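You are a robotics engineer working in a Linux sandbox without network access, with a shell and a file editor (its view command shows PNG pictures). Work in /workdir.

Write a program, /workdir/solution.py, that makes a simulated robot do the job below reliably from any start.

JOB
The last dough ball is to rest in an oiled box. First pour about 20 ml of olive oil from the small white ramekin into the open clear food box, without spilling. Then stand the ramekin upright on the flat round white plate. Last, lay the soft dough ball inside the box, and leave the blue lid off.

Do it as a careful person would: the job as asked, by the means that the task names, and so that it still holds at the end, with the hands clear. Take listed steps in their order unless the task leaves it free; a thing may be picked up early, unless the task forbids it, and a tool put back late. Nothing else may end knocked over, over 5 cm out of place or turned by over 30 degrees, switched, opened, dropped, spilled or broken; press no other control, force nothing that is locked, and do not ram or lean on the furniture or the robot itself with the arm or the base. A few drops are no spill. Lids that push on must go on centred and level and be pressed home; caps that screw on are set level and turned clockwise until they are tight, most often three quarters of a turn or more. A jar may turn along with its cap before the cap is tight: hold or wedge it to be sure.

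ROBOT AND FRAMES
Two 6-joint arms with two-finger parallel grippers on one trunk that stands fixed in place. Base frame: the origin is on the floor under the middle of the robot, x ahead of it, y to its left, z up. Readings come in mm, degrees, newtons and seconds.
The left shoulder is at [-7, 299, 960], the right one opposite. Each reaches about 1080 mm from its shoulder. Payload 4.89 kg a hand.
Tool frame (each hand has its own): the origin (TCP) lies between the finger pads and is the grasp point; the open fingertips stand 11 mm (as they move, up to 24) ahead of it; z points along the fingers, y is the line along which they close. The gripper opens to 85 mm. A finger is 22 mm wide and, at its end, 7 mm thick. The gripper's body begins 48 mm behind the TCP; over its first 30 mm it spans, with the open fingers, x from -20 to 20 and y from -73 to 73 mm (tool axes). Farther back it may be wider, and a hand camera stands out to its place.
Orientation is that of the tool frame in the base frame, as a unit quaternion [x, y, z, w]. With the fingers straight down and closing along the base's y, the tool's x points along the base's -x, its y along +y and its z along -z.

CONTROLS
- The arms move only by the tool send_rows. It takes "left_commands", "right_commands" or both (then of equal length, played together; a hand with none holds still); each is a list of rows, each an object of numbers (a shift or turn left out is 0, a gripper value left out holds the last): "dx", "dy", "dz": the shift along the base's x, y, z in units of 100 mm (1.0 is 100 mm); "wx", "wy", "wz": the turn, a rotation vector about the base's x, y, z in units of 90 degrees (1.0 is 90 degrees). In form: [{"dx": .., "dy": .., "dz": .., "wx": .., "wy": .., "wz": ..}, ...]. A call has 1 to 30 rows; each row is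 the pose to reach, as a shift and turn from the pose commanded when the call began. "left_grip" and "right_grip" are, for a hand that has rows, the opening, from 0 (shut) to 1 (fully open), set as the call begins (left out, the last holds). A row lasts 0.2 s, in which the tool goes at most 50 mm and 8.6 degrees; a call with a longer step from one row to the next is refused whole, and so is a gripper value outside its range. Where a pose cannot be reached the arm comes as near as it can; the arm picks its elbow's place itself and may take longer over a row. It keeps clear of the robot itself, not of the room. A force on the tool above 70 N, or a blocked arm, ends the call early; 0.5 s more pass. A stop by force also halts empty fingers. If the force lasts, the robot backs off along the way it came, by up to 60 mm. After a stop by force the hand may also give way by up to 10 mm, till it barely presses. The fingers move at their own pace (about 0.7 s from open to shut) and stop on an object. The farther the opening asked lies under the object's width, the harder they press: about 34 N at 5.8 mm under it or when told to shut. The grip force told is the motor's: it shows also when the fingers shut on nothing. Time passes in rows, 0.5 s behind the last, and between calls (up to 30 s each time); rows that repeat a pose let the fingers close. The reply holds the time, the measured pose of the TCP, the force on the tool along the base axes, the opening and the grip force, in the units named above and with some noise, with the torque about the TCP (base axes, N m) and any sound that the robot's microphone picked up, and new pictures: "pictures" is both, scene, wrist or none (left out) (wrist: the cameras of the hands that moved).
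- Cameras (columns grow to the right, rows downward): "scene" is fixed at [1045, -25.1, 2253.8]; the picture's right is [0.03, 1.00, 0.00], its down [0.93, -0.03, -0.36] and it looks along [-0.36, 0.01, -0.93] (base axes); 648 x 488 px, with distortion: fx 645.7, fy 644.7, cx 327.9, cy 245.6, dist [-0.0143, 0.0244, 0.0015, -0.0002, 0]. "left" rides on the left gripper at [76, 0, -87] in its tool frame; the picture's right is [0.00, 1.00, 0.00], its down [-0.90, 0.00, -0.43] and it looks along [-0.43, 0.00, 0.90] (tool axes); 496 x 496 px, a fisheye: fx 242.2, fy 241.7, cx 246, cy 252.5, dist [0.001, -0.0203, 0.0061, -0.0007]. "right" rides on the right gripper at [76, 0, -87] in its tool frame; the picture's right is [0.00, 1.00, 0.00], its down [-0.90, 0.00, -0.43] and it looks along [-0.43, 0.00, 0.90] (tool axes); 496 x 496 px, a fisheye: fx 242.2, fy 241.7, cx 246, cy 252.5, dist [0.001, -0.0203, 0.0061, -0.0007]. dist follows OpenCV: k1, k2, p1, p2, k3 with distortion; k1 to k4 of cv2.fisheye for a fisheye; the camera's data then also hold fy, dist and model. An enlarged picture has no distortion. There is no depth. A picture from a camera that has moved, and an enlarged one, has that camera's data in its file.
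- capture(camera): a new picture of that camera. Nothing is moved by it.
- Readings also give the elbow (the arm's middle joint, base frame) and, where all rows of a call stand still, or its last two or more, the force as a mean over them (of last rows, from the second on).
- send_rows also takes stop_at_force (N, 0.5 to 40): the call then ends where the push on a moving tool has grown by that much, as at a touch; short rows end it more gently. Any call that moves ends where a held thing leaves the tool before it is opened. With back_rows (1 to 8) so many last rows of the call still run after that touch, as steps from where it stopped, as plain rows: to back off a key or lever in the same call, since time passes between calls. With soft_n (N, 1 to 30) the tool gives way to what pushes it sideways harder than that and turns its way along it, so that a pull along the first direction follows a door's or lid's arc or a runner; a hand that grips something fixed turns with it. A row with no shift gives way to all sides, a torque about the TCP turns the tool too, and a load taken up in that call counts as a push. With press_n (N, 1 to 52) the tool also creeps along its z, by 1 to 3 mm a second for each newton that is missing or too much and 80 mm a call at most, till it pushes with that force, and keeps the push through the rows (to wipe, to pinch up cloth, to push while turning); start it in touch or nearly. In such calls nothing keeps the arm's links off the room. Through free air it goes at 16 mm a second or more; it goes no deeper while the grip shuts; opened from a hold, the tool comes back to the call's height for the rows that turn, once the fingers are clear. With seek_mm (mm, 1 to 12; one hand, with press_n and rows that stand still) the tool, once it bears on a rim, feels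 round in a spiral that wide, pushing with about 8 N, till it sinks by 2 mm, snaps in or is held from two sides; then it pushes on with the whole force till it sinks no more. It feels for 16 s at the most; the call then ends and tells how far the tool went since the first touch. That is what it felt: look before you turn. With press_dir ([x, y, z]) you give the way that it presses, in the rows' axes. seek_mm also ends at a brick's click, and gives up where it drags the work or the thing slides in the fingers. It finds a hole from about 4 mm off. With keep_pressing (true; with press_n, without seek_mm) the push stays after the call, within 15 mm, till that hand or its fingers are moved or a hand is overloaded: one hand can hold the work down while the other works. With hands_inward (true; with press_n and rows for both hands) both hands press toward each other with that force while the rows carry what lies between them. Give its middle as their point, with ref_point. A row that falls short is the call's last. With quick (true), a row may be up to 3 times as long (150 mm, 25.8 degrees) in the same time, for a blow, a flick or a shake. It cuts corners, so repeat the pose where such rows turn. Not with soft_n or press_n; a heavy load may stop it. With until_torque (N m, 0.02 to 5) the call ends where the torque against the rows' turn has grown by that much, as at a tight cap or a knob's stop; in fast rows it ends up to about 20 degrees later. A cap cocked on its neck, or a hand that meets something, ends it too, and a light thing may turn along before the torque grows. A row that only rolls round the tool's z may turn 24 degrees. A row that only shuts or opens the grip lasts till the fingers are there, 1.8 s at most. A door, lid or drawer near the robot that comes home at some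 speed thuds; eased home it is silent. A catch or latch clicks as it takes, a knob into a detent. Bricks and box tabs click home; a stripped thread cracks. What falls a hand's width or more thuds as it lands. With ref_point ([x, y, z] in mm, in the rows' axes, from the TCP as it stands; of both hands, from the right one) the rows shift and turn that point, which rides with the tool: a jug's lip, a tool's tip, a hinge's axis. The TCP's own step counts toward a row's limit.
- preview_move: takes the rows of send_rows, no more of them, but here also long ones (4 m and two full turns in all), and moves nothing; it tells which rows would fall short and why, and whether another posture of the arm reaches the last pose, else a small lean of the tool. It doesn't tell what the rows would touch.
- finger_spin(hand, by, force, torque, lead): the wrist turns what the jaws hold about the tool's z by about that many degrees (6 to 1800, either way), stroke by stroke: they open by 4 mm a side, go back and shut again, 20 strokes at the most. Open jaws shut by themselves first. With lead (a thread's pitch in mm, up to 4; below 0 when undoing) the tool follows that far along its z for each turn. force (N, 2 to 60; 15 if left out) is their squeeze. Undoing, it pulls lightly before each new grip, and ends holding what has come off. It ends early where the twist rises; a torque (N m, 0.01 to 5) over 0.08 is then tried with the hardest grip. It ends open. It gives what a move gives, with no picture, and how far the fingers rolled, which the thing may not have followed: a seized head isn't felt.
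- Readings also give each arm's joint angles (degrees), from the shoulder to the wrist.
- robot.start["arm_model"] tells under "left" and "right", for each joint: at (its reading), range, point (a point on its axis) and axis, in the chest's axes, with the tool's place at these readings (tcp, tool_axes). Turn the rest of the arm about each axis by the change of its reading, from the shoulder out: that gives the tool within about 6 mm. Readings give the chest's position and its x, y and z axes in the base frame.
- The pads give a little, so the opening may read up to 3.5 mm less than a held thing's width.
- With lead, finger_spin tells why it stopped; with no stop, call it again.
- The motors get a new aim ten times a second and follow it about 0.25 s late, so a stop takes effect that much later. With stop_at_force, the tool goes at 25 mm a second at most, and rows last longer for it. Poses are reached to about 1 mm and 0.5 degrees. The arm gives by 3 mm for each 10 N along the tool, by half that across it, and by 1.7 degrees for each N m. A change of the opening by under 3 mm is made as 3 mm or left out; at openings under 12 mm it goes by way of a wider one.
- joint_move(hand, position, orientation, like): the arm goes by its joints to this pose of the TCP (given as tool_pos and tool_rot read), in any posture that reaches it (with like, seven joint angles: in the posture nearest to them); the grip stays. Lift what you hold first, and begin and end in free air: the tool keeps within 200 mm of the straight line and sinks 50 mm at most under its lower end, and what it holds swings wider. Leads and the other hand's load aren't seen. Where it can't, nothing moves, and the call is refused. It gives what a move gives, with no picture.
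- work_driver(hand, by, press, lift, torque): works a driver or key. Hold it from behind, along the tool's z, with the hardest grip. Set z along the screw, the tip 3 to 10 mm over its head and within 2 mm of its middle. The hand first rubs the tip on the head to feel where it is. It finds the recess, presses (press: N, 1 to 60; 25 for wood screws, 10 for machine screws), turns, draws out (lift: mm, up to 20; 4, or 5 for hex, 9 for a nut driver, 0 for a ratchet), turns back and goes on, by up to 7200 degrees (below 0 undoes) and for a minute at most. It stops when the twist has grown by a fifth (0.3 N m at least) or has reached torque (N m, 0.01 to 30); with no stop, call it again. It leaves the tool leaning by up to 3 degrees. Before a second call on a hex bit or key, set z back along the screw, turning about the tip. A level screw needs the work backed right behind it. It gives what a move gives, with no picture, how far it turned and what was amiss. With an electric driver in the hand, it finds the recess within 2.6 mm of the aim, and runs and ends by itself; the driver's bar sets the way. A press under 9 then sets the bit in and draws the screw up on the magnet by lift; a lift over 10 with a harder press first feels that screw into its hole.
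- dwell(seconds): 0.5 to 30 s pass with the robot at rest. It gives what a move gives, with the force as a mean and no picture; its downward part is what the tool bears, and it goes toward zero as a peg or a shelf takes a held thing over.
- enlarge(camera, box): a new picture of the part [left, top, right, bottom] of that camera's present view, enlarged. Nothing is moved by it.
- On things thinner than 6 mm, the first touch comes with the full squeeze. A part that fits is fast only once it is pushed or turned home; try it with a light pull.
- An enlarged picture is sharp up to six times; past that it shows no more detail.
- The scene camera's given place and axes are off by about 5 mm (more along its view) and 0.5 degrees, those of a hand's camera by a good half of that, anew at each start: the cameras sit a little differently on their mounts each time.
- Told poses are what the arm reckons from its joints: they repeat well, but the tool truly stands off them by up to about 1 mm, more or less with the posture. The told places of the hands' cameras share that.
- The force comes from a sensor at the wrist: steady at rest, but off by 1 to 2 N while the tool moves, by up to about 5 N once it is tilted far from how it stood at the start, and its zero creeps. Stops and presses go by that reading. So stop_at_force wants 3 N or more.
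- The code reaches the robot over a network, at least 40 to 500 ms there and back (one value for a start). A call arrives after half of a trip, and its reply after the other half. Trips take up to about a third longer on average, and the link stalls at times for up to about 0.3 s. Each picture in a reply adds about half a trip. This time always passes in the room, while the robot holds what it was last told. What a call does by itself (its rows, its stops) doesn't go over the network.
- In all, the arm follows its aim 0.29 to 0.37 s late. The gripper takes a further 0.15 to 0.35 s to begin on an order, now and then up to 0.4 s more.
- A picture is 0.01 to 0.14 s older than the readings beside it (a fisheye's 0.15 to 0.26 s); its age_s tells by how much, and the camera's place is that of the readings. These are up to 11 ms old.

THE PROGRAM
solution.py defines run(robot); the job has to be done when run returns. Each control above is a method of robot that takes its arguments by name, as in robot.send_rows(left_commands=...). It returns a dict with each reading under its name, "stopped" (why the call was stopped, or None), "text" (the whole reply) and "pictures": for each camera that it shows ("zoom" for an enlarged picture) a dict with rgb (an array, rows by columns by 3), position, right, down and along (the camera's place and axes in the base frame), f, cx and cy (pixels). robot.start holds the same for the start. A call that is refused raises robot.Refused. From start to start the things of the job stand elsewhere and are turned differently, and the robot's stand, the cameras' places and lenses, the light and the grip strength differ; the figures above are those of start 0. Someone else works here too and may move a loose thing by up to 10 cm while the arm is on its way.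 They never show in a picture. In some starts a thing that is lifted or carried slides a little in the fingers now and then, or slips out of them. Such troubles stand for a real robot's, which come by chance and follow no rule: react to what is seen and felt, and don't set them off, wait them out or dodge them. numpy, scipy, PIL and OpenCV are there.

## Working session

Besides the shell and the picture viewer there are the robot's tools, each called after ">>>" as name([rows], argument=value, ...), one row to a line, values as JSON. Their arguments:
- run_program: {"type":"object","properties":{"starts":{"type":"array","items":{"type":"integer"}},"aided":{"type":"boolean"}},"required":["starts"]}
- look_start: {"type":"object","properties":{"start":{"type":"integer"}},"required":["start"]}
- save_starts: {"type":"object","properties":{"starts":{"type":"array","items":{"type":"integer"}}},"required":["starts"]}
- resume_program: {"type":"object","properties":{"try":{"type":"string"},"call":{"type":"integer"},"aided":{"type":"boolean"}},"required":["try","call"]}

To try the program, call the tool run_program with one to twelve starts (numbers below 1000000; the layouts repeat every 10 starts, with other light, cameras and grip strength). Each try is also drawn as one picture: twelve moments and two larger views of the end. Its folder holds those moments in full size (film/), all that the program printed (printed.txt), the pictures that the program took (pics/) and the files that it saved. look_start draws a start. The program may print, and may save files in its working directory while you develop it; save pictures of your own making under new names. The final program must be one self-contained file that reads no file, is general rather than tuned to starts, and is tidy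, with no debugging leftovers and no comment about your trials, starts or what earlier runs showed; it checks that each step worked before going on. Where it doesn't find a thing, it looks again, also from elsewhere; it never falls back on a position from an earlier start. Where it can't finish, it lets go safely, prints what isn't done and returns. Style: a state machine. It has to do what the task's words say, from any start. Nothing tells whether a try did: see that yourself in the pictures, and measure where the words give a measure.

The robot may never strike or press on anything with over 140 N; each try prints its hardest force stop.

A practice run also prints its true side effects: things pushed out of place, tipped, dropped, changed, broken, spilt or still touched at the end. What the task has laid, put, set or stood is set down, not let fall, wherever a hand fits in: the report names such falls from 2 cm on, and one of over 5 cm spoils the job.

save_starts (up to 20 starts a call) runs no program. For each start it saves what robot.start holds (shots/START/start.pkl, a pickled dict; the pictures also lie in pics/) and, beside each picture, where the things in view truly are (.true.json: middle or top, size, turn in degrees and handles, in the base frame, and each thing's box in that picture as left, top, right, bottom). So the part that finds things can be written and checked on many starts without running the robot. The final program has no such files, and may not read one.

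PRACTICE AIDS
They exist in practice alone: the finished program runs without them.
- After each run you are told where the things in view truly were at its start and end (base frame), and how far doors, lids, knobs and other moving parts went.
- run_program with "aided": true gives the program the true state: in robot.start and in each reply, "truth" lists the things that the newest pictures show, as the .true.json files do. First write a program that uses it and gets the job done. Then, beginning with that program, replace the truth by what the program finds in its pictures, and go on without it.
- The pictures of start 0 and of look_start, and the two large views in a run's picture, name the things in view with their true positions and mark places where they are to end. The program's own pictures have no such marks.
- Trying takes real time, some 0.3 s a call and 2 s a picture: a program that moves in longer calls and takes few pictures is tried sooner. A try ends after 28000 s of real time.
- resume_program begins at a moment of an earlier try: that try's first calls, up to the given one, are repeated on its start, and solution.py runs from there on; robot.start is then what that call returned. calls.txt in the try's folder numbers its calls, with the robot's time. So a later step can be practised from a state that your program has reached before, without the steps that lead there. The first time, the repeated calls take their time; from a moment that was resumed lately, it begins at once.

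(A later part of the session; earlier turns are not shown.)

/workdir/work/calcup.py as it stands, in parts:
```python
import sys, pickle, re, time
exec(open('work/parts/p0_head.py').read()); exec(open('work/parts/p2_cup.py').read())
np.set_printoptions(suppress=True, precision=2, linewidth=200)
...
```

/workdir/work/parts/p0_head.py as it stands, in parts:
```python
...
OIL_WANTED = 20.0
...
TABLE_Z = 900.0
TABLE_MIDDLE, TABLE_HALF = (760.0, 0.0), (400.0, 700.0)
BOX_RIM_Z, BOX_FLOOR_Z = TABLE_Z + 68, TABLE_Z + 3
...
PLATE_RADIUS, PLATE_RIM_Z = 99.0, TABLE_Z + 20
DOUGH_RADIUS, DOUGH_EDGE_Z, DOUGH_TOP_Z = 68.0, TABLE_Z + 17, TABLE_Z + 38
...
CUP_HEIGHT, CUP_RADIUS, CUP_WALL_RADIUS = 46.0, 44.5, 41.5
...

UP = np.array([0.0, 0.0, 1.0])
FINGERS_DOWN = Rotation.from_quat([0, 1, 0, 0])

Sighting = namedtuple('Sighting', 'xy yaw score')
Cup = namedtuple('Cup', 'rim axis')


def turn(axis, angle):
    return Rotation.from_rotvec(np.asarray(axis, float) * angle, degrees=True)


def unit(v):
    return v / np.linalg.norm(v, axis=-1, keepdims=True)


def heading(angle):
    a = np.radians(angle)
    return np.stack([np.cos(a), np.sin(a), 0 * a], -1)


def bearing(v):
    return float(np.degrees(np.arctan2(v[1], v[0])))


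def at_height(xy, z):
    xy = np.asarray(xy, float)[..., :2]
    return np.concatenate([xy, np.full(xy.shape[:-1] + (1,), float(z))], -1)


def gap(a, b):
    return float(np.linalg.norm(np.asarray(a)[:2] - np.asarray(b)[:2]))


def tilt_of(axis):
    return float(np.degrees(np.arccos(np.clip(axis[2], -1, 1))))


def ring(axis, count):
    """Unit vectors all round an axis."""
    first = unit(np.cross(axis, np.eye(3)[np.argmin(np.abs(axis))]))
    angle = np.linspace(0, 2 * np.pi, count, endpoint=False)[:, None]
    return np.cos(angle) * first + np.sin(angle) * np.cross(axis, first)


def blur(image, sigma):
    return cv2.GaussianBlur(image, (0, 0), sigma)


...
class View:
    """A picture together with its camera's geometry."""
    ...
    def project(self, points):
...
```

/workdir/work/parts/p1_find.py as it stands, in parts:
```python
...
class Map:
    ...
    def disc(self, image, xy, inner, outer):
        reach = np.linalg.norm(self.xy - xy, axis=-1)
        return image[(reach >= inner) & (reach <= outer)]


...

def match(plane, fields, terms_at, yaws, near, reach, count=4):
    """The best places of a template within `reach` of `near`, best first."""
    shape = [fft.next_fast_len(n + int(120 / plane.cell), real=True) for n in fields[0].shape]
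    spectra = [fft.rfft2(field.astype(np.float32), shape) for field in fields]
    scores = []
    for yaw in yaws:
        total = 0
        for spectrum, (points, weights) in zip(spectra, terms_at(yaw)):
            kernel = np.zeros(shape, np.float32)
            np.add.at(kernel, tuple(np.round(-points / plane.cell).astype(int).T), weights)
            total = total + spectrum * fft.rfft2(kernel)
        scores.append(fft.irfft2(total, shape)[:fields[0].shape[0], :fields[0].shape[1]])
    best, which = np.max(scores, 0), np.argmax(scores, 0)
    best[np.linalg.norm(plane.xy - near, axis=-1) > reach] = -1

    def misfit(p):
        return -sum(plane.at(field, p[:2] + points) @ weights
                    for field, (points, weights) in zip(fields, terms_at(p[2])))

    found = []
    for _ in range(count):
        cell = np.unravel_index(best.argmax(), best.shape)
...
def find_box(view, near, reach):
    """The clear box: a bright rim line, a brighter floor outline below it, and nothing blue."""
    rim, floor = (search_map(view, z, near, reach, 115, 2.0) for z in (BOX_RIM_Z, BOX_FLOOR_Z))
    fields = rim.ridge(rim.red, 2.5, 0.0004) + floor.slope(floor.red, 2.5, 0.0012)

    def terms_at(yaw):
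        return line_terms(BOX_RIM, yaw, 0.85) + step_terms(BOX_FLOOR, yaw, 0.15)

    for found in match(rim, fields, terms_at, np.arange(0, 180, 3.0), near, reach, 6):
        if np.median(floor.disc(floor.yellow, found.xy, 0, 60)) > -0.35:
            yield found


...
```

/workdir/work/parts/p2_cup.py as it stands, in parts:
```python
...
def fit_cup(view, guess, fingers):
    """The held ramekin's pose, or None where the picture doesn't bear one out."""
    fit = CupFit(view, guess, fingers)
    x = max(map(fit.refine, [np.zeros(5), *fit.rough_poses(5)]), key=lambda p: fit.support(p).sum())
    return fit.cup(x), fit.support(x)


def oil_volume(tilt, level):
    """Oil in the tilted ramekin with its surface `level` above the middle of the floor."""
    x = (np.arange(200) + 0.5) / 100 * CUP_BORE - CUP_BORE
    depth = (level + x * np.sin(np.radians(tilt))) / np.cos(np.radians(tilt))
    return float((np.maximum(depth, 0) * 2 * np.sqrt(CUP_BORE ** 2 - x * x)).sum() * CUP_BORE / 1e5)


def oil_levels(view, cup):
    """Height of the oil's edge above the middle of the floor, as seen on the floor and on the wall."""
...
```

```bash
cd /workdir; cat > work/parts/p3_robot.py <<'EOF'


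# ---------------------------------------------------------------- the robot

class Unfinished(Exception):
    """The job can't go on."""


class Pose(namedtuple('Pose', 'pos rot')):
    """A pose of a TCP."""

    def shifted(self, shift):
        return Pose(self.pos + shift, self.rot)

    def at_height(self, z):
        return Pose(at_height(self.pos, z), self.rot)

    def to_base(self, cup):
        return Cup(self.pos + self.rot.apply(cup.rim), self.rot.apply(cup.axis))

    def to_tool(self, cup):
        return Cup(self.rot.inv().apply(cup.rim - self.pos), self.rot.inv().apply(cup.axis))


def tool_turn(yaw, lean=0.0):
    """Fingers down, then leant toward the heading `yaw`; the camera is on the opposite side."""
    return turn(UP, yaw) * turn([0, 1, 0], -lean) * FINGERS_DOWN


def viewpoint(target, yaw, slant, distance):
    """The pose from which a hand's camera sees `target` past the fingers, `slant` off the vertical."""
    rot = tool_turn(yaw, max(slant - 20.0, 0.0))
    sight = np.sin(np.radians(slant)) * heading(yaw) - np.cos(np.radians(slant)) * UP
    return Pose(target - distance * sight - rot.apply(CAMERA_ON_TOOL), rot)


def eased(count):
    """Fractions of a move that starts and ends gently."""
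    t = np.arange(1, count + 1) / count
    return t * t * (3 - 2 * t)


class Cell:
    """The robot with its latest readings, its hands and its cameras."""

    def __init__(self, robot):
        self.robot, self.reply = robot, robot.start
        self.left, self.right = Hand(self, 'left'), Hand(self, 'right')
        self.lenses = {name: View(picture) for name, picture in robot.start['pictures'].items()}
        self.mounts = {}
        for hand in (self.left, self.right):
            lens, (pos, rot) = self.lenses[hand.side], hand.pose
            self.mounts[hand.side] = hand, rot.inv().apply(lens.origin - pos), rot.inv().apply(lens.axes)

    def call(self, control, **arguments):
        self.reply = {**self.reply, **getattr(self.robot, control)(**arguments)}
        return self.reply

    def wait(self, seconds):
        self.call('dwell', seconds=seconds)

    def picture(self, camera):
        return View(self.call('capture', camera=camera)['pictures'][camera])

    def close_up(self, camera, point, radius):
        """An enlarged view of the ball of this radius round a point, or the whole view."""
        lens = self.lenses[camera]
        if camera in self.mounts:
            hand, origin, axes = self.mounts[camera]
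            lens.origin, lens.axes = hand.pose.pos + hand.pose.rot.apply(origin), hand.pose.rot.apply(axes)
        outline = lens.project(point + radius * ring(unit(point - lens.origin), 24))
        low, high = np.maximum(outline.min(0), 0), np.minimum(outline.max(0), lens.size)
        if (high - low).min() < 40 or (high - low).max() > 0.75 * lens.size[0]:
            return self.picture(camera)
        try:
            reply = self.call('enlarge', camera=camera, box=[int(v) for v in (*low, *high)])
        except self.robot.Refused:
            return self.picture(camera)
        return View(reply['pictures']['zoom'])


class Hand:
    """One arm. `aim` is the commanded pose, from which the rows of a call are counted."""

    def __init__(self, cell, side):
        self.cell, self.side = cell, side
        self.aim = self.pose

    def reading(self, name):
        return self.cell.reply[f'{self.side}_{name}']

    @property
    def pose(self):
        return Pose(np.array(self.reading('tool_pos'), float), Rotation.from_quat(self.reading('tool_rot')))

    @property
    def opening(self):
        return self.reading('gripper_width')

    def lift_force(self):
        """Upward force on the tool at rest."""
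        self.cell.wait(0.6)
        return self.reading('mean force')[2]

    def rows(self, poses):
        steps = [np.r_[(pos - self.aim.pos) / 100, (rot * self.aim.rot.inv()).as_rotvec(degrees=True) / 90]
                 for pos, rot in poses]
        return [dict(zip(('dx', 'dy', 'dz', 'wx', 'wy', 'wz'), map(float, step))) for step in steps]

    def reaches(self, *poses):
        """Whether the arm can go through these poses, one after the other."""
        try:
            reply = self.cell.robot.preview_move(**{f'{self.side}_commands': self.rows(poses)})
        except self.cell.robot.Refused:
            return False
        return 'every row is in reach' in reply['text']

    def follow(self, poses, opening=None, hold=2, **options):
        """Plays the poses as rows; False if the call was stopped."""
        poses = list(poses) + [poses[-1]] * hold
        if opening is not None:
            options[f'{self.side}_grip'] = opening / FULL_OPENING
        for first in range(0, len(poses), 30):
            chunk = poses[first:first + 30]
            reply = self.cell.call('send_rows', **{f'{self.side}_commands': self.rows(chunk)}, **options)
            if reply['stopped'] or np.linalg.norm(self.pose.pos - chunk[-1].pos) > 12:
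                self.aim = self.pose
                return False
            self.aim = chunk[-1]
        return True

    def go(self, goal, speed=220.0, spin=38.0, **options):
        """Moves in a straight line at up to `speed` mm/s and `spin` degrees/s; False if it fell short."""
        shift, twist = goal.pos - self.aim.pos, (goal.rot * self.aim.rot.inv()).as_rotvec(degrees=True)
        count = int(np.ceil(1.5 * max(np.linalg.norm(shift) / speed, np.linalg.norm(twist) / spin, 1e-3) / ROW_TIME))
        return self.follow([Pose(self.aim.pos + t * shift, turn(twist, t) * self.aim.rot)
                            for t in eased(count)], **options)

    def set_opening(self, opening, seconds=1.2):
        return self.follow([self.aim], opening=opening, hold=int(seconds / ROW_TIME))

    def travel(self, goal, **options):
        """Goes to a pose by way of the free air above the things; False if it can't."""
        top = max(CRUISE_Z, goal.pos[2])
        route = [goal.at_height(top)] + [goal] * bool(top > goal.pos[2])
        if self.aim.pos[2] < CRUISE_Z - 5:
            route.insert(0, self.aim.at_height(CRUISE_Z))
        return self.reaches(*route) and all(self.go(pose, **options) for pose in route)
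EOF
cat > work/parts/p4_job.py <<'EOF'


# ---------------------------------------------------------------- the job

Thing = namedtuple('Thing', 'name finder z radius sure')
BOX = Thing('food box', find_box, BOX_RIM_Z - 20, 120.0, 0.64)
PLATE = Thing('plate', find_plate, PLATE_RIM_Z, 105.0, 0.76)
RAMEKIN = Thing('ramekin', find_cup, TABLE_Z + 35, 55.0, 0.7)
DOUGH = Thing('dough ball', find_dough, DOUGH_EDGE_Z, 85.0, 0.76)


def finger_reach(opening):
    """How far the fingertips stand ahead of the TCP."""
    return float(np.interp(opening, [0, 20, 40, 60, 85], [24.0, 23.7, 21.8, 18.3, 11.0]))


def pose_for_cup(held, rim, lip_heading, tilt):
    """The pose that puts the held ramekin's rim there, tilted away from the fingers."""
    lip = unit(np.cross(held.axis, np.cross([0, 1, 0], held.axis)))
    in_tool = Rotation.from_matrix(np.column_stack([lip, np.cross(held.axis, lip), held.axis]))
    rot = turn(UP, lip_heading) * turn([0, 1, 0], tilt) * in_tool.inv()
    return Pose(rim - rot.apply(held.rim), rot)


def tilt_to_keep(volume):
    """The tilt at which the ramekin keeps this much oil and lets the rest run over its lip."""
    def surplus(tilt):
        a = np.radians(tilt)
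        return oil_volume(tilt, LIP_HEIGHT * np.cos(a) - LIP_RADIUS * np.sin(a)) - volume
    return brentq(surplus, 0, 88) if surplus(88) < 0 else 88.0


class Job:
    """The state machine: each state is a method that returns the next state."""

    def __init__(self, robot):
        self.cell = Cell(robot)
        self.left, self.right = self.cell.left, self.cell.right
        self.seen = {}
        self.held = None
        self.oil_at_first = None
        self.poured = 0.0

    # ------------------------------------------------------------ looking

    def spot(self, thing, camera, reach=MOVED_AT_MOST, near=None):
        """Looks for a thing round its last known place, and notes it if it is there."""
        near = self.seen[thing].xy if near is None else near
        view = self.cell.close_up(camera, at_height(near, thing.z), thing.radius + 0.8 * reach)
        best = next(thing.finder(view, near, reach), None)
        note('spot', thing.name, camera, best)
        if best is None or best.score < thing.sure:
            return False
        self.seen[thing] = best
        return True

    def scan(self, thing, camera):
        """Searches the whole table in one picture and checks the candidates enlarged."""
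        candidates = list(thing.finder(self.cell.picture(camera), np.array(TABLE_MIDDLE), np.inf))
        return any(self.spot(thing, camera, 40.0, candidate.xy) for candidate in candidates[:3])

    def search(self, thing, hands):
        """Finds a thing anywhere on the table, if need be with the cameras of these free hands."""
        if self.scan(thing, 'scene'):
            return
        for lean in (5.0, 25.0):
            for hand in hands:
                side = np.sign(PARK[hand.side][1])
                for y in (330.0, 120.0):
                    if hand.travel(Pose(np.array([560.0, side * y, 1300.0]), tool_turn(0, lean))):
                        if self.scan(thing, hand.side):
                            return
                self.park(hand)
        raise Unfinished(f'the {thing.name} is nowhere to be seen')

    def inspect(self, thing, hand, stations):
        """Looks at a thing with a free hand's camera, from one station after another."""
        for station in stations:
            pose = viewpoint(at_height(self.seen[thing].xy, thing.z), *station)
            if hand.travel(pose, opening=FULL_OPENING) and self.spot(thing, hand.side):
                return True
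        return False

    def confirm(self, thing, watcher):
        """Makes sure of a thing's place while the other hand is at work near it."""
        if not (self.spot(thing, watcher.side) or self.spot(thing, 'scene')
                or self.inspect(thing, watcher, SIDE_VIEWS[watcher.side])):
            self.search(thing, [watcher])

    def park(self, hand):
        hand.travel(Pose(np.array(PARK[hand.side]), tool_turn(0)))

    def survey(self):
        for hand in (self.left, self.right):
            self.park(hand)
        for thing in (RAMEKIN, PLATE, DOUGH, BOX):
            self.search(thing, [self.left, self.right])
        self.inspect(BOX, self.right, TOP_VIEWS)
        self.inspect(BOX, self.right, SIDE_VIEWS['right'])
        return self.take_ramekin

    # ------------------------------------------------------------ the ramekin

    def grip_pose(self, lip_heading):
        rim = at_height(self.seen[RAMEKIN].xy, TABLE_Z + CUP_HEIGHT)
        return pose_for_cup(CUP_AS_GRIPPED, rim, lip_heading, 0.0)

    def take_ramekin(self):
        hand = self.left
        if not self.inspect(RAMEKIN, hand, [(yaw, slant, 260.0) for yaw, slant in ((45, 12), (0, 20), (-30, 30))]):
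            self.park(hand)
            self.search(RAMEKIN, [hand])
        for lip_heading in LIP_HEADING + np.array([0, 25, -25, -50, 50, -80, -110]):
            grip = self.grip_pose(lip_heading)
            if hand.reaches(grip.shifted(80 * UP), grip, grip.at_height(CRUISE_Z)):
                break
        else:
            raise Unfinished('the ramekin is out of reach')
        if not hand.go(grip.shifted(80 * UP), opening=CUP_OPENING) or not self.spot(RAMEKIN, 'left', 60.0):
            return self.take_ramekin
        if gap(self.grip_pose(lip_heading).pos, grip.pos) > 12:
            return self.take_ramekin
        grip = self.grip_pose(lip_heading)
        hand.go(grip.shifted(32 * UP), speed=100)
        if not hand.go(grip, speed=35, stop_at_force=6):
            hand.go(grip.shifted(80 * UP), speed=60)
            return self.take_ramekin
        hand.set_opening(0, 1.6)
        self.held, self.lip_heading = CUP_AS_GRIPPED, lip_heading
        note('shut', hand.opening, hand.reading('grasp_force'), hand.reading('wrist_force'))
        self.look_in_hand()
        hand.go(grip.shifted(15 * UP), speed=25)
        self.look_in_hand()
        hand.go(self.cup_pose(self.seen[RAMEKIN].xy, CARRY_Z, lip_heading), speed=80)
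        return self.pour

    def cup_pose(self, xy, z, lip_heading=LIP_HEADING):
        return pose_for_cup(self.held, at_height(xy, z), lip_heading, 0.0)

    def pour_pose(self, tilt):
        """The lip over the middle of the box, and the ramekin's foot just above the box's rim."""
        a = np.radians(tilt)
        lip = at_height(self.seen[BOX].xy, BOX_RIM_Z + 16 + CUP_HEIGHT * np.cos(a)) + 8 * heading(LIP_HEADING)
        rim = lip - CUP_RADIUS * (np.cos(a) * heading(LIP_HEADING) - np.sin(a) * UP)
        return pose_for_cup(self.held, rim, LIP_HEADING, tilt)

    def tip(self, start, end, rate):
        count = int(np.ceil(1.5 * abs(end - start) / rate / ROW_TIME))
        return self.left.follow([self.pour_pose(start + t * (end - start)) for t in eased(count)])

    def look_in_hand(self):
        pose = self.left.pose
        guess = pose.to_base(self.held)
        view = self.cell.close_up('left', guess.rim - 14 * guess.axis, 56.0)
        cup, support = fit_cup(view, guess, pose.pos)
        held = pose.to_tool(cup)
        note('inhand', (support * 10).round(), held.rim, held.axis[:2] * 57.3, 'tilt %.1f' % tilt_of(cup.axis), self.left.opening)
        if np.sort(support)[2] > 0.8:
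            self.held = held
        return view, cup

    def gauge(self):
        view, cup = self.look_in_hand()
        volumes = [oil_volume(tilt_of(cup.axis), level) for level in oil_levels(view, cup)[0] if level is not None]
        note('oil', np.round(volumes, 1))
        return float(np.mean(volumes))

    def pour(self):
        hand = self.left
        self.confirm(BOX, self.right)
        hand.go(self.pour_pose(0), speed=140)
        self.confirm(BOX, self.right)
        self.tip(0, 14, 12)
        self.cell.wait(1)
        self.gauge()
        self.tip(14, 27, 12)
        self.cell.wait(1.5)
        self.oil_at_first = left = self.gauge()
        keep = self.oil_at_first - OIL_WANTED
        tilt = tilt_to_keep(keep + 1.5)
        for _ in range(5):
            self.confirm(BOX, self.right)
            brink = tilt_to_keep(left) - 3
            self.tip(27, brink, 12)
            self.tip(brink, tilt, 4)
            self.cell.wait(5)
            self.tip(tilt, 27, 20)
            self.cell.wait(1.5)
            left = self.gauge()
            note('poured', round(self.oil_at_first - left, 1), 'at', round(tilt, 1))
            if left < keep + 1.5:
                break
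            tilt += tilt_to_keep(keep) - tilt_to_keep(left)
        self.tip(27, 14, 12)
        self.cell.wait(1.5)
        self.gauge()
        self.tip(14, 0, 12)
        return self.stand_ramekin

    def stand_ramekin(self):
        hand = self.left
        self.confirm(PLATE, self.right)
        hand.go(self.cup_pose(self.seen[PLATE].xy, CARRY_Z), speed=160)
        self.look_in_hand()
        self.spot(PLATE, 'left')
        self.spot(PLATE, 'scene')
        self.confirm(PLATE, self.right)
        hand.go(self.cup_pose(self.seen[PLATE].xy, PLATE_RIM_Z + CUP_HEIGHT + 8), speed=80)
        hand.go(self.cup_pose(self.seen[PLATE].xy, TABLE_Z + CUP_HEIGHT - 8), speed=14, stop_at_force=4)
        note('set', hand.pose.to_base(self.held).rim, hand.reading('wrist_force'))
        hand.set_opening(CUP_OPENING)
        hand.go(hand.aim.shifted(70 * UP), speed=60)
        self.spot(RAMEKIN, 'left', 60.0, self.seen[PLATE].xy)
        return self.take_dough

    # ------------------------------------------------------------ the dough

    def pinch_pose(self, xy, tip_z, opening, yaw, lean):
        rot = tool_turn(yaw, lean)
        return Pose(at_height(xy, tip_z) - finger_reach(opening) * rot.apply(UP), rot)

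    def take_dough(self):
        hand = self.right
        self.inspect(BOX, self.left, SIDE_VIEWS['left'])
        self.inspect(DOUGH, hand, [(10, 35, 330), (30, 45, 380)])
        xy = self.seen[DOUGH].xy
        yaw = bearing(xy - RIGHT_PIVOT) - 8
        for lean in LEANS:
            if hand.reaches(*(self.pinch_pose(xy + 8 * heading(yaw)[:2], z, 0, yaw, lean) for z in (1010, 910))):
                break
        note('lean', lean)
        hand.go(self.pinch_pose(xy, 1000, PINCH_OPEN, yaw, lean), opening=PINCH_OPEN)
        self.spot(DOUGH, 'right', 60.0)
        xy = self.seen[DOUGH].xy
        hand.go(self.pinch_pose(xy, DOUGH_TOP_Z + 10, PINCH_OPEN, yaw, lean), speed=100)
        self.unloaded = hand.lift_force()
        hand.go(self.pinch_pose(xy, PINCH_Z, PINCH_OPEN, yaw, lean), speed=35)
        note('down', hand.pose.pos, hand.lift_force() - self.unloaded)
        hand.go(self.pinch_pose(xy, PINCH_Z - 2, PINCH_GAP, yaw, lean), speed=10, opening=PINCH_GAP, hold=12)
        note('shut', hand.pose.pos, hand.lift_force() - self.unloaded, hand.opening, hand.reading('grasp_force'))
        hand.go(hand.aim.shifted(45 * UP), speed=30)
        note('lift', hand.lift_force() - self.unloaded, hand.opening, hand.reading('grasp_force'))
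        hand.go(self.pinch_pose(xy - 60 * heading(yaw)[:2], DOUGH_CARRY_Z, PINCH_GAP, yaw, lean), speed=80)
        note('up', hand.lift_force() - self.unloaded, hand.opening, hand.reading('grasp_force'))
        self.lean, self.yaw = lean, yaw
        return self.lay_dough

    def lay_dough(self):
        hand = self.right
        self.confirm(BOX, self.left)
        box = self.seen[BOX]
        yaw = min((box.yaw + half + skew for half in (-360, -180, 0, 180) for skew in (-DOUGH_SKEW, DOUGH_SKEW)),
                  key=lambda angle: abs(angle - self.yaw))
        hand.go(self.pinch_pose(box.xy, DOUGH_CARRY_Z, PINCH_GAP, yaw, self.lean), speed=140, spin=25)
        self.confirm(BOX, self.left)
        box = self.seen[BOX]
        note('over', hand.lift_force() - self.unloaded, hand.opening, hand.reading('grasp_force'))
        hand.go(self.pinch_pose(box.xy, BOX_RIM_Z + 45, PINCH_GAP, yaw, self.lean), speed=60)
        hand.go(self.pinch_pose(box.xy, BOX_FLOOR_Z + 15, PINCH_GAP, yaw, self.lean), speed=35, stop_at_force=LAY_FORCE)
        note('touch', hand.pose.pos, hand.lift_force() - self.unloaded)
        hand.set_opening(RELEASE_OPEN, 2.0)
        note('open', hand.lift_force() - self.unloaded)
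        hand.go(hand.aim.shifted(20 * UP), speed=20)
        note('rise', hand.lift_force() - self.unloaded)
        hand.go(hand.aim.shifted(90 * UP), speed=60)
        note('away', hand.lift_force() - self.unloaded)
        self.inspect(BOX, hand, TOP_VIEWS[:1])
        self.park(hand)
        self.park(self.left)
        return None


def run(robot):
    job = Job(robot)
    state = job.survey
    while state:
        state = state()
EOF
python3 - <<'EOF'
s=open('work/parts/p0_head.py').read()
s=s.replace('''UP = np.array([0.0, 0.0, 1.0])
FINGERS_DOWN = Rotation.from_quat([0, 1, 0, 0])

Sighting = namedtuple('Sighting', 'xy yaw score')
Cup = namedtuple('Cup', 'rim axis')
''','''Sighting = namedtuple('Sighting', 'xy yaw score')
Cup = namedtuple('Cup', 'rim axis')

# The robot.
UP = np.array([0.0, 0.0, 1.0])
FINGERS_DOWN = Rotation.from_quat([0, 1, 0, 0])
CAMERA_ON_TOOL = np.array([76.0, 0.0, -87.0])
RIGHT_PIVOT = np.array([60.0, -420.0])
FULL_OPENING, ROW_TIME = 85.0, 0.2
PARK = {'left': (400.0, 380.0, 1260.0), 'right': (400.0, -380.0, 1260.0)}
CRUISE_Z = TABLE_Z + 190

# Looking: stations are (heading of the line of sight, its slant off the vertical, distance).
MOVED_AT_MOST = 115.0
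TOP_VIEWS = ((0, 10, 320), (30, 25, 330), (-30, 30, 380))
SIDE_VIEWS = {'right': ((80, 40, 480), (55, 42, 520), (100, 45, 520)),
              'left': ((-80, 40, 480), (-55, 42, 520), (-100, 45, 520))}

# The ramekin is pinched by its wall from above and tipped away from the fingers.
CUP_OPENING = 26.0
CUP_AS_GRIPPED = Cup(np.array([0.0, CUP_WALL_RADIUS, 0.0]), np.array([0.0, 0.061, -0.998]))
LIP_HEADING, LIP_RADIUS, LIP_HEIGHT = 150.0, 39.6, 37.3
CARRY_Z = BOX_RIM_Z + 16 + CUP_HEIGHT

# The dough is wider than the gripper, so a fold is pinched up in its middle.
PINCH_OPEN, PINCH_GAP, PINCH_Z, RELEASE_OPEN = 80.0, 6.0, TABLE_Z + 16, 60.0
LEANS = (0.0, 8.0, 15.0, 22.0, 30.0)
DOUGH_CARRY_Z, DOUGH_SKEW, LAY_FORCE = TABLE_Z + 165, 28.0, 5.0
''')
open('work/parts/p0_head.py','w').write(s)
s=open('work/parts/p1_find.py').read()
s=s.replace("def match(plane, fields, terms_at, yaws, near, reach, count=4):","def match(plane, fields, terms_at, yaws, near, reach, count=4, allowed=True):")
s=s.replace("best[np.linalg.norm(plane.xy - near, axis=-1) > reach] = -1","best[~((np.linalg.norm(plane.xy - near, axis=-1) <= reach) & allowed)] = -1")
s=s.replace('''    for found in match(rim, fields, terms_at, np.arange(0, 180, 3.0), near, reach, 6):
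        if np.median(floor.disc(floor.yellow, found.xy, 0, 60)) > -0.35:
            yield found
''','''    on_table = ndimage.maximum_filter(blur(floor.log.min(-1), 6), 25) > np.percentile(floor.log.min(-1), 90) - 0.4
    for found in match(rim, fields, terms_at, np.arange(0, 180, 3.0), near, reach, allowed=on_table):
        if abs(np.median(floor.disc(floor.yellow, found.xy, 0, 70))) < 0.35:
            yield found
''')
open('work/parts/p1_find.py','w').write(s)
EOF
cat > work/parts/dev.py <<'EOF'


# ---- development only
np.set_printoptions(suppress=True, precision=1, linewidth=200)
_log = None; _cell = None
def note(*a):
    global _log
    if _log is None: _log = open('log.txt', 'w')
    a = [('%s %.1f %.2f' % (x.xy, x.yaw, x.score) if isinstance(x, Sighting) else round(float(x), 1) if isinstance(x, float) else x) for x in a]
    print(_cell.n if _cell else '', *a, file=_log, flush=True)
_call = Cell.call
def _c(self, control, **k):
    global _cell
    _cell = self
    r = _call(self, control, **k); self.n = getattr(self, 'n', 0) + 1
    if control == 'send_rows' and r['stopped']: note('STOP', r['stopped'][:150])
    return r
Cell.call = _c
_follow = Hand.follow
def _f(self, poses, *a, **k):
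    ok = _follow(self, poses, *a, **k); e = self.pose.pos - poses[-1].pos
    if np.linalg.norm(e) > 2.5 and not self.cell.reply['stopped']: note('  off', self.side, e)
    return ok
Hand.follow = _f
_reaches = Hand.reaches
def _r(self, *poses):
    ok = _reaches(self, *poses); self.cell.n = getattr(self.cell, 'n', 0) + 1
    if not ok: note('  unreachable', self.side, poses[-1].pos)
    return ok
Hand.reaches = _r
EOF
cat > work/build.sh <<'EOF'
cd /workdir/work/parts; cat p0_head.py p1_find.py p2_cup.py p3_robot.py p4_job.py "$@" > /workdir/solution.py; cd /workdir; python3 -c "import solution"; rm -rf __pycache__
EOF
sh work/build.sh dev.py
```

```text
(no output)
```

>>> run_program(starts=[0])

```text
start 0: the program crashed; ended at 48 s after 35 calls; force stops 0; side effects: oil dish is still touched; picture: runs/013_start0/film.png
truly, at the start (base frame, mm): oil ramekin middle [679.0, 12.0, 923.0], turned 70.0 degrees; food box middle [607.0, -184.0, 934.0], turned -2.0 degrees; side plate middle [650.0, 230.0, 910.0], turned -90.0 degrees; dough ball middle [885.0, -229.0, 917.0]
truly, at the end (base frame, mm): oil ramekin middle [652.0, -128.0, 1003.0], turned 84.0 degrees; food box middle [607.0, -184.0, 934.0], turned -2.0 degrees; side plate middle [650.0, 230.0, 910.0], turned -90.0 degrees; dough ball middle [885.0, -229.0, 917.0]; lid middle [650.0, -450.0, 918.0], turned -90.0 degrees; baking tray middle [1037.0, -268.0, 913.0], turned -41.0 degrees; flour bowl middle [935.0, 204.0, 940.0], turned -90.0 degrees
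Traceback (most recent call last):
  File "solution.py", line 880, in run
    state = state()
  File "solution.py", line 776, in pour
    self.tip(0, 14, 12)
    ~~~~~~~~^^^^^^^^^^^
  File "solution.py", line 752, in tip
    return self.left.follow([self.pour_pose(start + t * (end - start)) for t in eased(count)])
           ~~~~~~~~~~~~~~~~^^^^^^^^^^^^^^^^^^^^^^^^^^^^^^^^^^^^^^^^^^^^^^^^^^^^^^^^^^^^^^^^^^^
  File "solution.py", line 901, in _f
    ok = _follow(self, poses, *a, **k); e = self.pose.pos - poses[-1].pos
  File "solution.py", line 580, in follow
    reply = self.cell.call('send_rows', **{f'{self.side}_commands': self.rows(chunk)}, **options)
  File "solution.py", line 895, in _c
    r = _call(self, control, **k); self.n = getattr(self, 'n', 0) + 1
  File "solution.py", line 511, in call
    self.reply = {**self.reply, **getattr(self.robot, control)(**arguments)}
                                  ~~~~~~~~~~~~~~~~~~~~~~~~~~~~^^^^^^^^^^^^^
Refused: row 1 steps farther than a row can; nothing moved
```

```bash
cd /workdir; cat runs/013_start0/log.txt; tail -5 runs/013_start0/calls.txt
```

```text
6 spot ramekin scene [682.7   0.7] 0.9 0.98
8 spot plate scene [651.4 218.3] 0.8 1.00
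10 spot dough ball scene [ 892.3 -239. ] -0.3 0.95
12 spot food box scene [ 613.9 -196.3] 178.8 0.76
15 spot food box right [ 605.5 -186. ] 177.9 0.97
18 spot food box right [ 608.5 -187.5] -2.0 0.69
21 spot ramekin left [677.9   7.6] 0.7 0.99
24 spot ramekin left [679.3   6.9] 0.4 0.87
27 shut 6.7 33.7 [0.2, 0.2, 0.5]
28 inhand [10. 10.  6.  9. 10. 10.] [ 4.4 37.8 -0.8] [-0.9  4.8] tilt 1.8 6.7
30 inhand [10. 10. -2.  8. 10. 10.] [ 4.3 38.  -0. ] [-0.9  4.3] tilt 1.7 6.7
32 spot food box right [ 608.7 -188.3] 177.6 0.64
33   off left [12.  72.6 -0.2]
34 spot food box right [ 608.6 -187.7] -1.1 0.66
30 40.2 s enlarge
31 44.0 s send_rows
32 44.2 s enlarge
33 47.1 s send_rows
34 47.4 s enlarge
```

```bash
cd /workdir; python3 - <<'EOF'
import json, numpy as np
L=np.array([60,420.]);R=np.array([60,-420.])
for s in range(10):
    T={t['name']:t for t in json.load(open(f'shots/{s}/pics/000_scene.true.json'))['things']}
    o=[]
    for n in ('oil ramekin','food box','side plate','dough ball'):
        c=np.array(T[n]['centre'][:2]); o.append('%s (%4d,%4d) L%4d R%4d'%(n.split()[1][:4],*c,np.linalg.norm(c-L),np.linalg.norm(c-R)))
    print(s,' | '.join(o), T['food box']['yaw'])
EOF
```

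```text
0 rame ( 679,  12) L 741 R 754 | box ( 607,-184) L 814 R 595 | plat ( 650, 230) L 619 R 877 | ball ( 885,-229) L1049 R 846 -2.0
1 rame ( 590, 100) L 619 R 742 | box ( 535, -72) L 683 R 588 | plat ( 563, 269) L 525 R 853 | ball ( 835,-179) L 979 R 811 76.0
2 rame ( 666,  70) L 699 R 779 | box ( 653,-129) L 808 R 660 | plat ( 645, 308) L 595 R 933 | ball ( 935,-229) L1089 R 895 -33.0
3 rame ( 736,  69) L 761 R 834 | box ( 686,-149) L 845 R 682 | plat ( 632, 326) L 579 R 940 | ball ( 935,-279) L1119 R 886 82.0
4 rame ( 682,  78) L 709 R 796 | box ( 591,-130) L 764 R 605 | plat ( 580, 417) L 520 R 985 | ball ( 885,-179) L1019 R 859 -54.0
5 rame ( 715,  61) L 746 R 812 | box ( 641,-173) L 830 R 631 | plat ( 641, 320) L 589 R 940 | ball ( 935,-179) L1060 R 907 168.0
6 rame ( 642,  -6) L 721 R 714 | box ( 639,-205) L 851 R 617 | plat ( 607, 240) L 575 R 857 | ball ( 885,-229) L1049 R 846 79.0
7 rame ( 615, -43) L 722 R 670 | box ( 547,-254) L 831 R 514 | plat ( 527, 199) L 516 R 775 | ball ( 835,-279) L1043 R 787 10.0
8 rame ( 547, 222) L 525 R 805 | box ( 527,-105) L 702 R 563 | plat ( 524, 447) L 464 R 983 | ball ( 835,-179) L 979 R 811 -96.0
9 rame ( 676, -26) L 760 R 731 | box ( 609,-253) L 868 R 573 | plat ( 650, 180) L 636 R 841 | ball ( 885,-279) L1081 R 836 49.0
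```

```bash
cd /workdir; python3 - <<'EOF'
s=open('work/parts/p4_job.py').read()
s=s.replace('''        if best is None or best.score < thing.sure:
            return False
        self.seen[thing] = best
        return True
''','''        if best is None:
            return False
        unmoved = thing in self.seen and gap(best.xy, self.seen[thing].xy) < (25 if camera == 'scene' else 10)
        if best.score < thing.sure - 0.14 * unmoved:
            return False
        if refine or not unmoved:
            self.seen[thing] = best
        return True
''').replace("def spot(self, thing, camera, reach=MOVED_AT_MOST, near=None):","def spot(self, thing, camera, reach=MOVED_AT_MOST, near=None, refine=False):")
s=s.replace("def inspect(self, thing, hand, stations):","def inspect(self, thing, hand, stations, refine=False):").replace("and self.spot(thing, hand.side):","and self.spot(thing, hand.side, refine=refine):")
s=s.replace("self.inspect(BOX, self.right, TOP_VIEWS)","self.inspect(BOX, self.right, TOP_VIEWS, True)")
s=s.replace("(-30, 30))]):","(-30, 30))], True):").replace("self.spot(RAMEKIN, 'left', 60.0):","self.spot(RAMEKIN, 'left', 60.0, refine=True):")
s=s.replace("        self.inspect(DOUGH, hand, [(10, 35, 330), (30, 45, 380)])","        self.inspect(BOX, hand, TOP_VIEWS, True)\n        self.inspect(DOUGH, hand, [(10, 35, 330), (30, 45, 380)], True)").replace("self.spot(DOUGH, 'right', 60.0)","self.spot(DOUGH, 'right', 60.0, refine=True)")
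a=s.index('        """The lip over the middle'); b=s.index("    def tip(")
s=s[:a]+'''        """The lip as near the box's middle as the arm reaches at this tilt, the foot just above the box."""
        home = LEFT_PIVOT - self.seen[BOX].xy
        toward, a = heading(bearing(home)), np.radians(tilt)
        short = max(np.linalg.norm(home) - (LEVEL_REACH + REACH_PER_DEGREE * tilt), 8.0)
        lip = at_height(self.seen[BOX].xy, CARRY_Z - CUP_HEIGHT * (1 - np.cos(a))) + short * toward
        rim = lip - CUP_RADIUS * (np.cos(a) * toward - np.sin(a) * UP)
        return pose_for_cup(self.held, rim, bearing(home), tilt)

'''+s[b:]
s=s.replace('''        count = int(np.ceil(1.5 * abs(end - start) / rate / ROW_TIME))
''','''        if gap(self.left.aim.pos, self.pour_pose(start).pos) > 8:
            self.left.go(self.pour_pose(start), speed=80, spin=12)
        count = int(np.ceil(1.5 * abs(end - start) / rate / ROW_TIME))
''')
open('work/parts/p4_job.py','w').write(s)
s=open('work/parts/p0_head.py').read()
s=s.replace("RIGHT_PIVOT = np.array([60.0, -420.0])","LEFT_PIVOT, RIGHT_PIVOT = np.array([60.0, 420.0]), np.array([60.0, -420.0])")
s=s.replace("= 150.0, 39.6, 37.3\n","= 135.0, 39.6, 37.3\nLEVEL_REACH, REACH_PER_DEGREE = 740.0, 4.5  # of the lip, when it is tipped toward the shoulder\n")
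s=s.replace("((80, 40, 480), (55, 42, 520), (100, 45, 520))","((80, 33, 480), (55, 42, 520), (100, 45, 520))").replace("((-80, 40, 480),","((-70, 36, 480),")
open('work/parts/p0_head.py','w').write(s)
s=open('work/parts/dev.py').read()
s=s.replace("note('  off', self.side, e)","note('  off', self.side, e, self.cell.reply['text'][:200] if np.linalg.norm(e) > 12 else '')")
open('work/parts/dev.py','w').write(s)
EOF
sh work/build.sh dev.py
```

```text
(no output)
```

>>> run_program(starts=[9])

```text
start 9: the program ran to its end; ended at 183 s after 109 calls; force stops 0; side effects: none; picture: runs/014_start9/film.png
truly, at the start (base frame, mm): oil ramekin middle [676.0, -26.0, 923.0], turned 159.0 degrees; food box middle [609.0, -253.0, 934.0], turned 49.0 degrees; side plate middle [650.0, 180.0, 910.0], turned -90.0 degrees; dough ball middle [885.0, -279.0, 917.0]; lid middle [650.0, -500.0, 918.0], turned -90.0 degrees
truly, at the end (base frame, mm): oil ramekin middle [659.0, 178.0, 929.0], turned 158.0 degrees; food box middle [609.0, -253.0, 934.0], turned 49.0 degrees; side plate middle [650.0, 180.0, 910.0], turned -90.0 degrees; dough ball middle [610.0, -254.0, 920.0]; lid middle [650.0, -500.0, 918.0], turned -90.0 degrees; basil sprig middle [770.0, 376.0, 989.0], turned -85.0 degrees
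```

```bash
cd /workdir; cat runs/014_start9/log.txt
```

```text
6 spot ramekin scene [685.2 -27.6] 0.7 0.98
8 spot plate scene [660.4 178.1] 0.6 1.00
10 spot dough ball scene [ 894.1 -282.9] 0.7 0.94
12 spot food box scene [ 618.2 -256.2] 49.0 0.84
15 spot food box right [ 608.  -252.5] 48.8 0.97
18 spot food box right [ 607.3 -253.6] 47.7 0.67
21 spot ramekin left [676.9 -24.9] 0.5 0.98
24 spot ramekin left [676.8 -24.6] 0.9 0.84
27 shut 6.5 40.0 [-0.7, -0.1, 0.2]
28 inhand [10. 10.  2.  8. 10. 10.] [ 0.3 41.  -1.2] [-0.5  3.8] tilt 1.2 6.5
30 inhand [10. 10. -2.  2. 10. 10.] [-0.1 41.4 -0.8] [-0.3  3.7] tilt 1.1 6.5
32 spot food box right [ 607.8 -253.7] 48.3 0.77
34 spot food box right [ 606.5 -253.1] 48.4 0.59
37 inhand [10. 10. 10.  9. 10. 10.] [-0.2 41.  -0.7] [-0.7  3.7] tilt 13.9 6.5
37 oil [25.3 23.3]
40 inhand [ 9. 10. 10.  9. 10. 10.] [-0.1 41.1 -1. ] [-0.7  3.6] tilt 26.9 6.5
40 oil [33.2 34.6]
41 spot food box right [ 608.1 -254.7] 47.4 0.54
48 inhand [ 9. 10. 10.  9. 10. 10.] [ 0.2 41.  -1.2] [-0.8  3.5] tilt 27.2 6.5
48 oil [13.2 14.7]
48 poured 20.0 at 58.1
51 inhand [10. 10. 10.  9. 10. 10.] [ 0.1 41.2 -0.8] [-0.7  3.6] tilt 14.1 6.5
51 oil [11.9 14.5]
53 spot plate right [697.3  52.5] -5.4 0.44
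54 spot plate scene [660.2 178. ] 0.7 1.00
56 inhand [10.  9.  9.  9. 10. 10.] [-0.1 41.4 -1.1] [-0.7  3.9] tilt 1.0 6.5
57 spot plate left [650.7 179.1] -0.0 0.77
58 spot plate scene [658.9 178.5] 0.0 0.66
59 spot plate right [652.3 176.3] 0.7 0.83
61 STOP stopped in row 13 (left hand): the force on the tool changed by as much as was asked; the commanded pose now lies on the row's line, as far along as t
61 set [659.8 178.3 954.3] [-0.5, 0.3, -1.4]
64 spot ramekin left [659.3 175. ] -0.2 0.64
68 spot food box left [ 607.5 -254.9] 50.5 0.72
71 spot food box right [ 608.  -252.5] 48.8 0.97
74 spot dough ball right [ 881.9 -279.5] -0.4 0.93
75 lean 0.0
77 spot dough ball right [ 883.3 -278.5] 0.2 0.94
80   off right [ 0.1 -0.1  6.2] 
81 down [ 883.4 -278.6  934.7] 10.4
82   off right [0.7 1.3 6.2] 
83 shut [ 884.  -277.2  944.1] 11.0 7.8 21.5
85 lift -3.1 7.1 19.0
87 up -3.4 6.8 18.3
88 spot food box left [ 608.9 -253.4] 49.5 0.92
90 spot food box left [ 607.6 -251.8] 49.5 0.44
91 spot food box scene [ 618.9 -255.8] 49.2 0.67
92 over -2.7 6.8 17.8
94 STOP stopped in row 18 (right hand): the force on the tool changed by as much as was asked; the commanded pose now lies on the row's line, as far along as 
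95 touch [ 608.2 -252.4  958.4] -1.0
97 open -0.8
99 rise -1.0
101 away -1.1
105 spot food box right [ 608.  -252.7] 48.9 0.95
```

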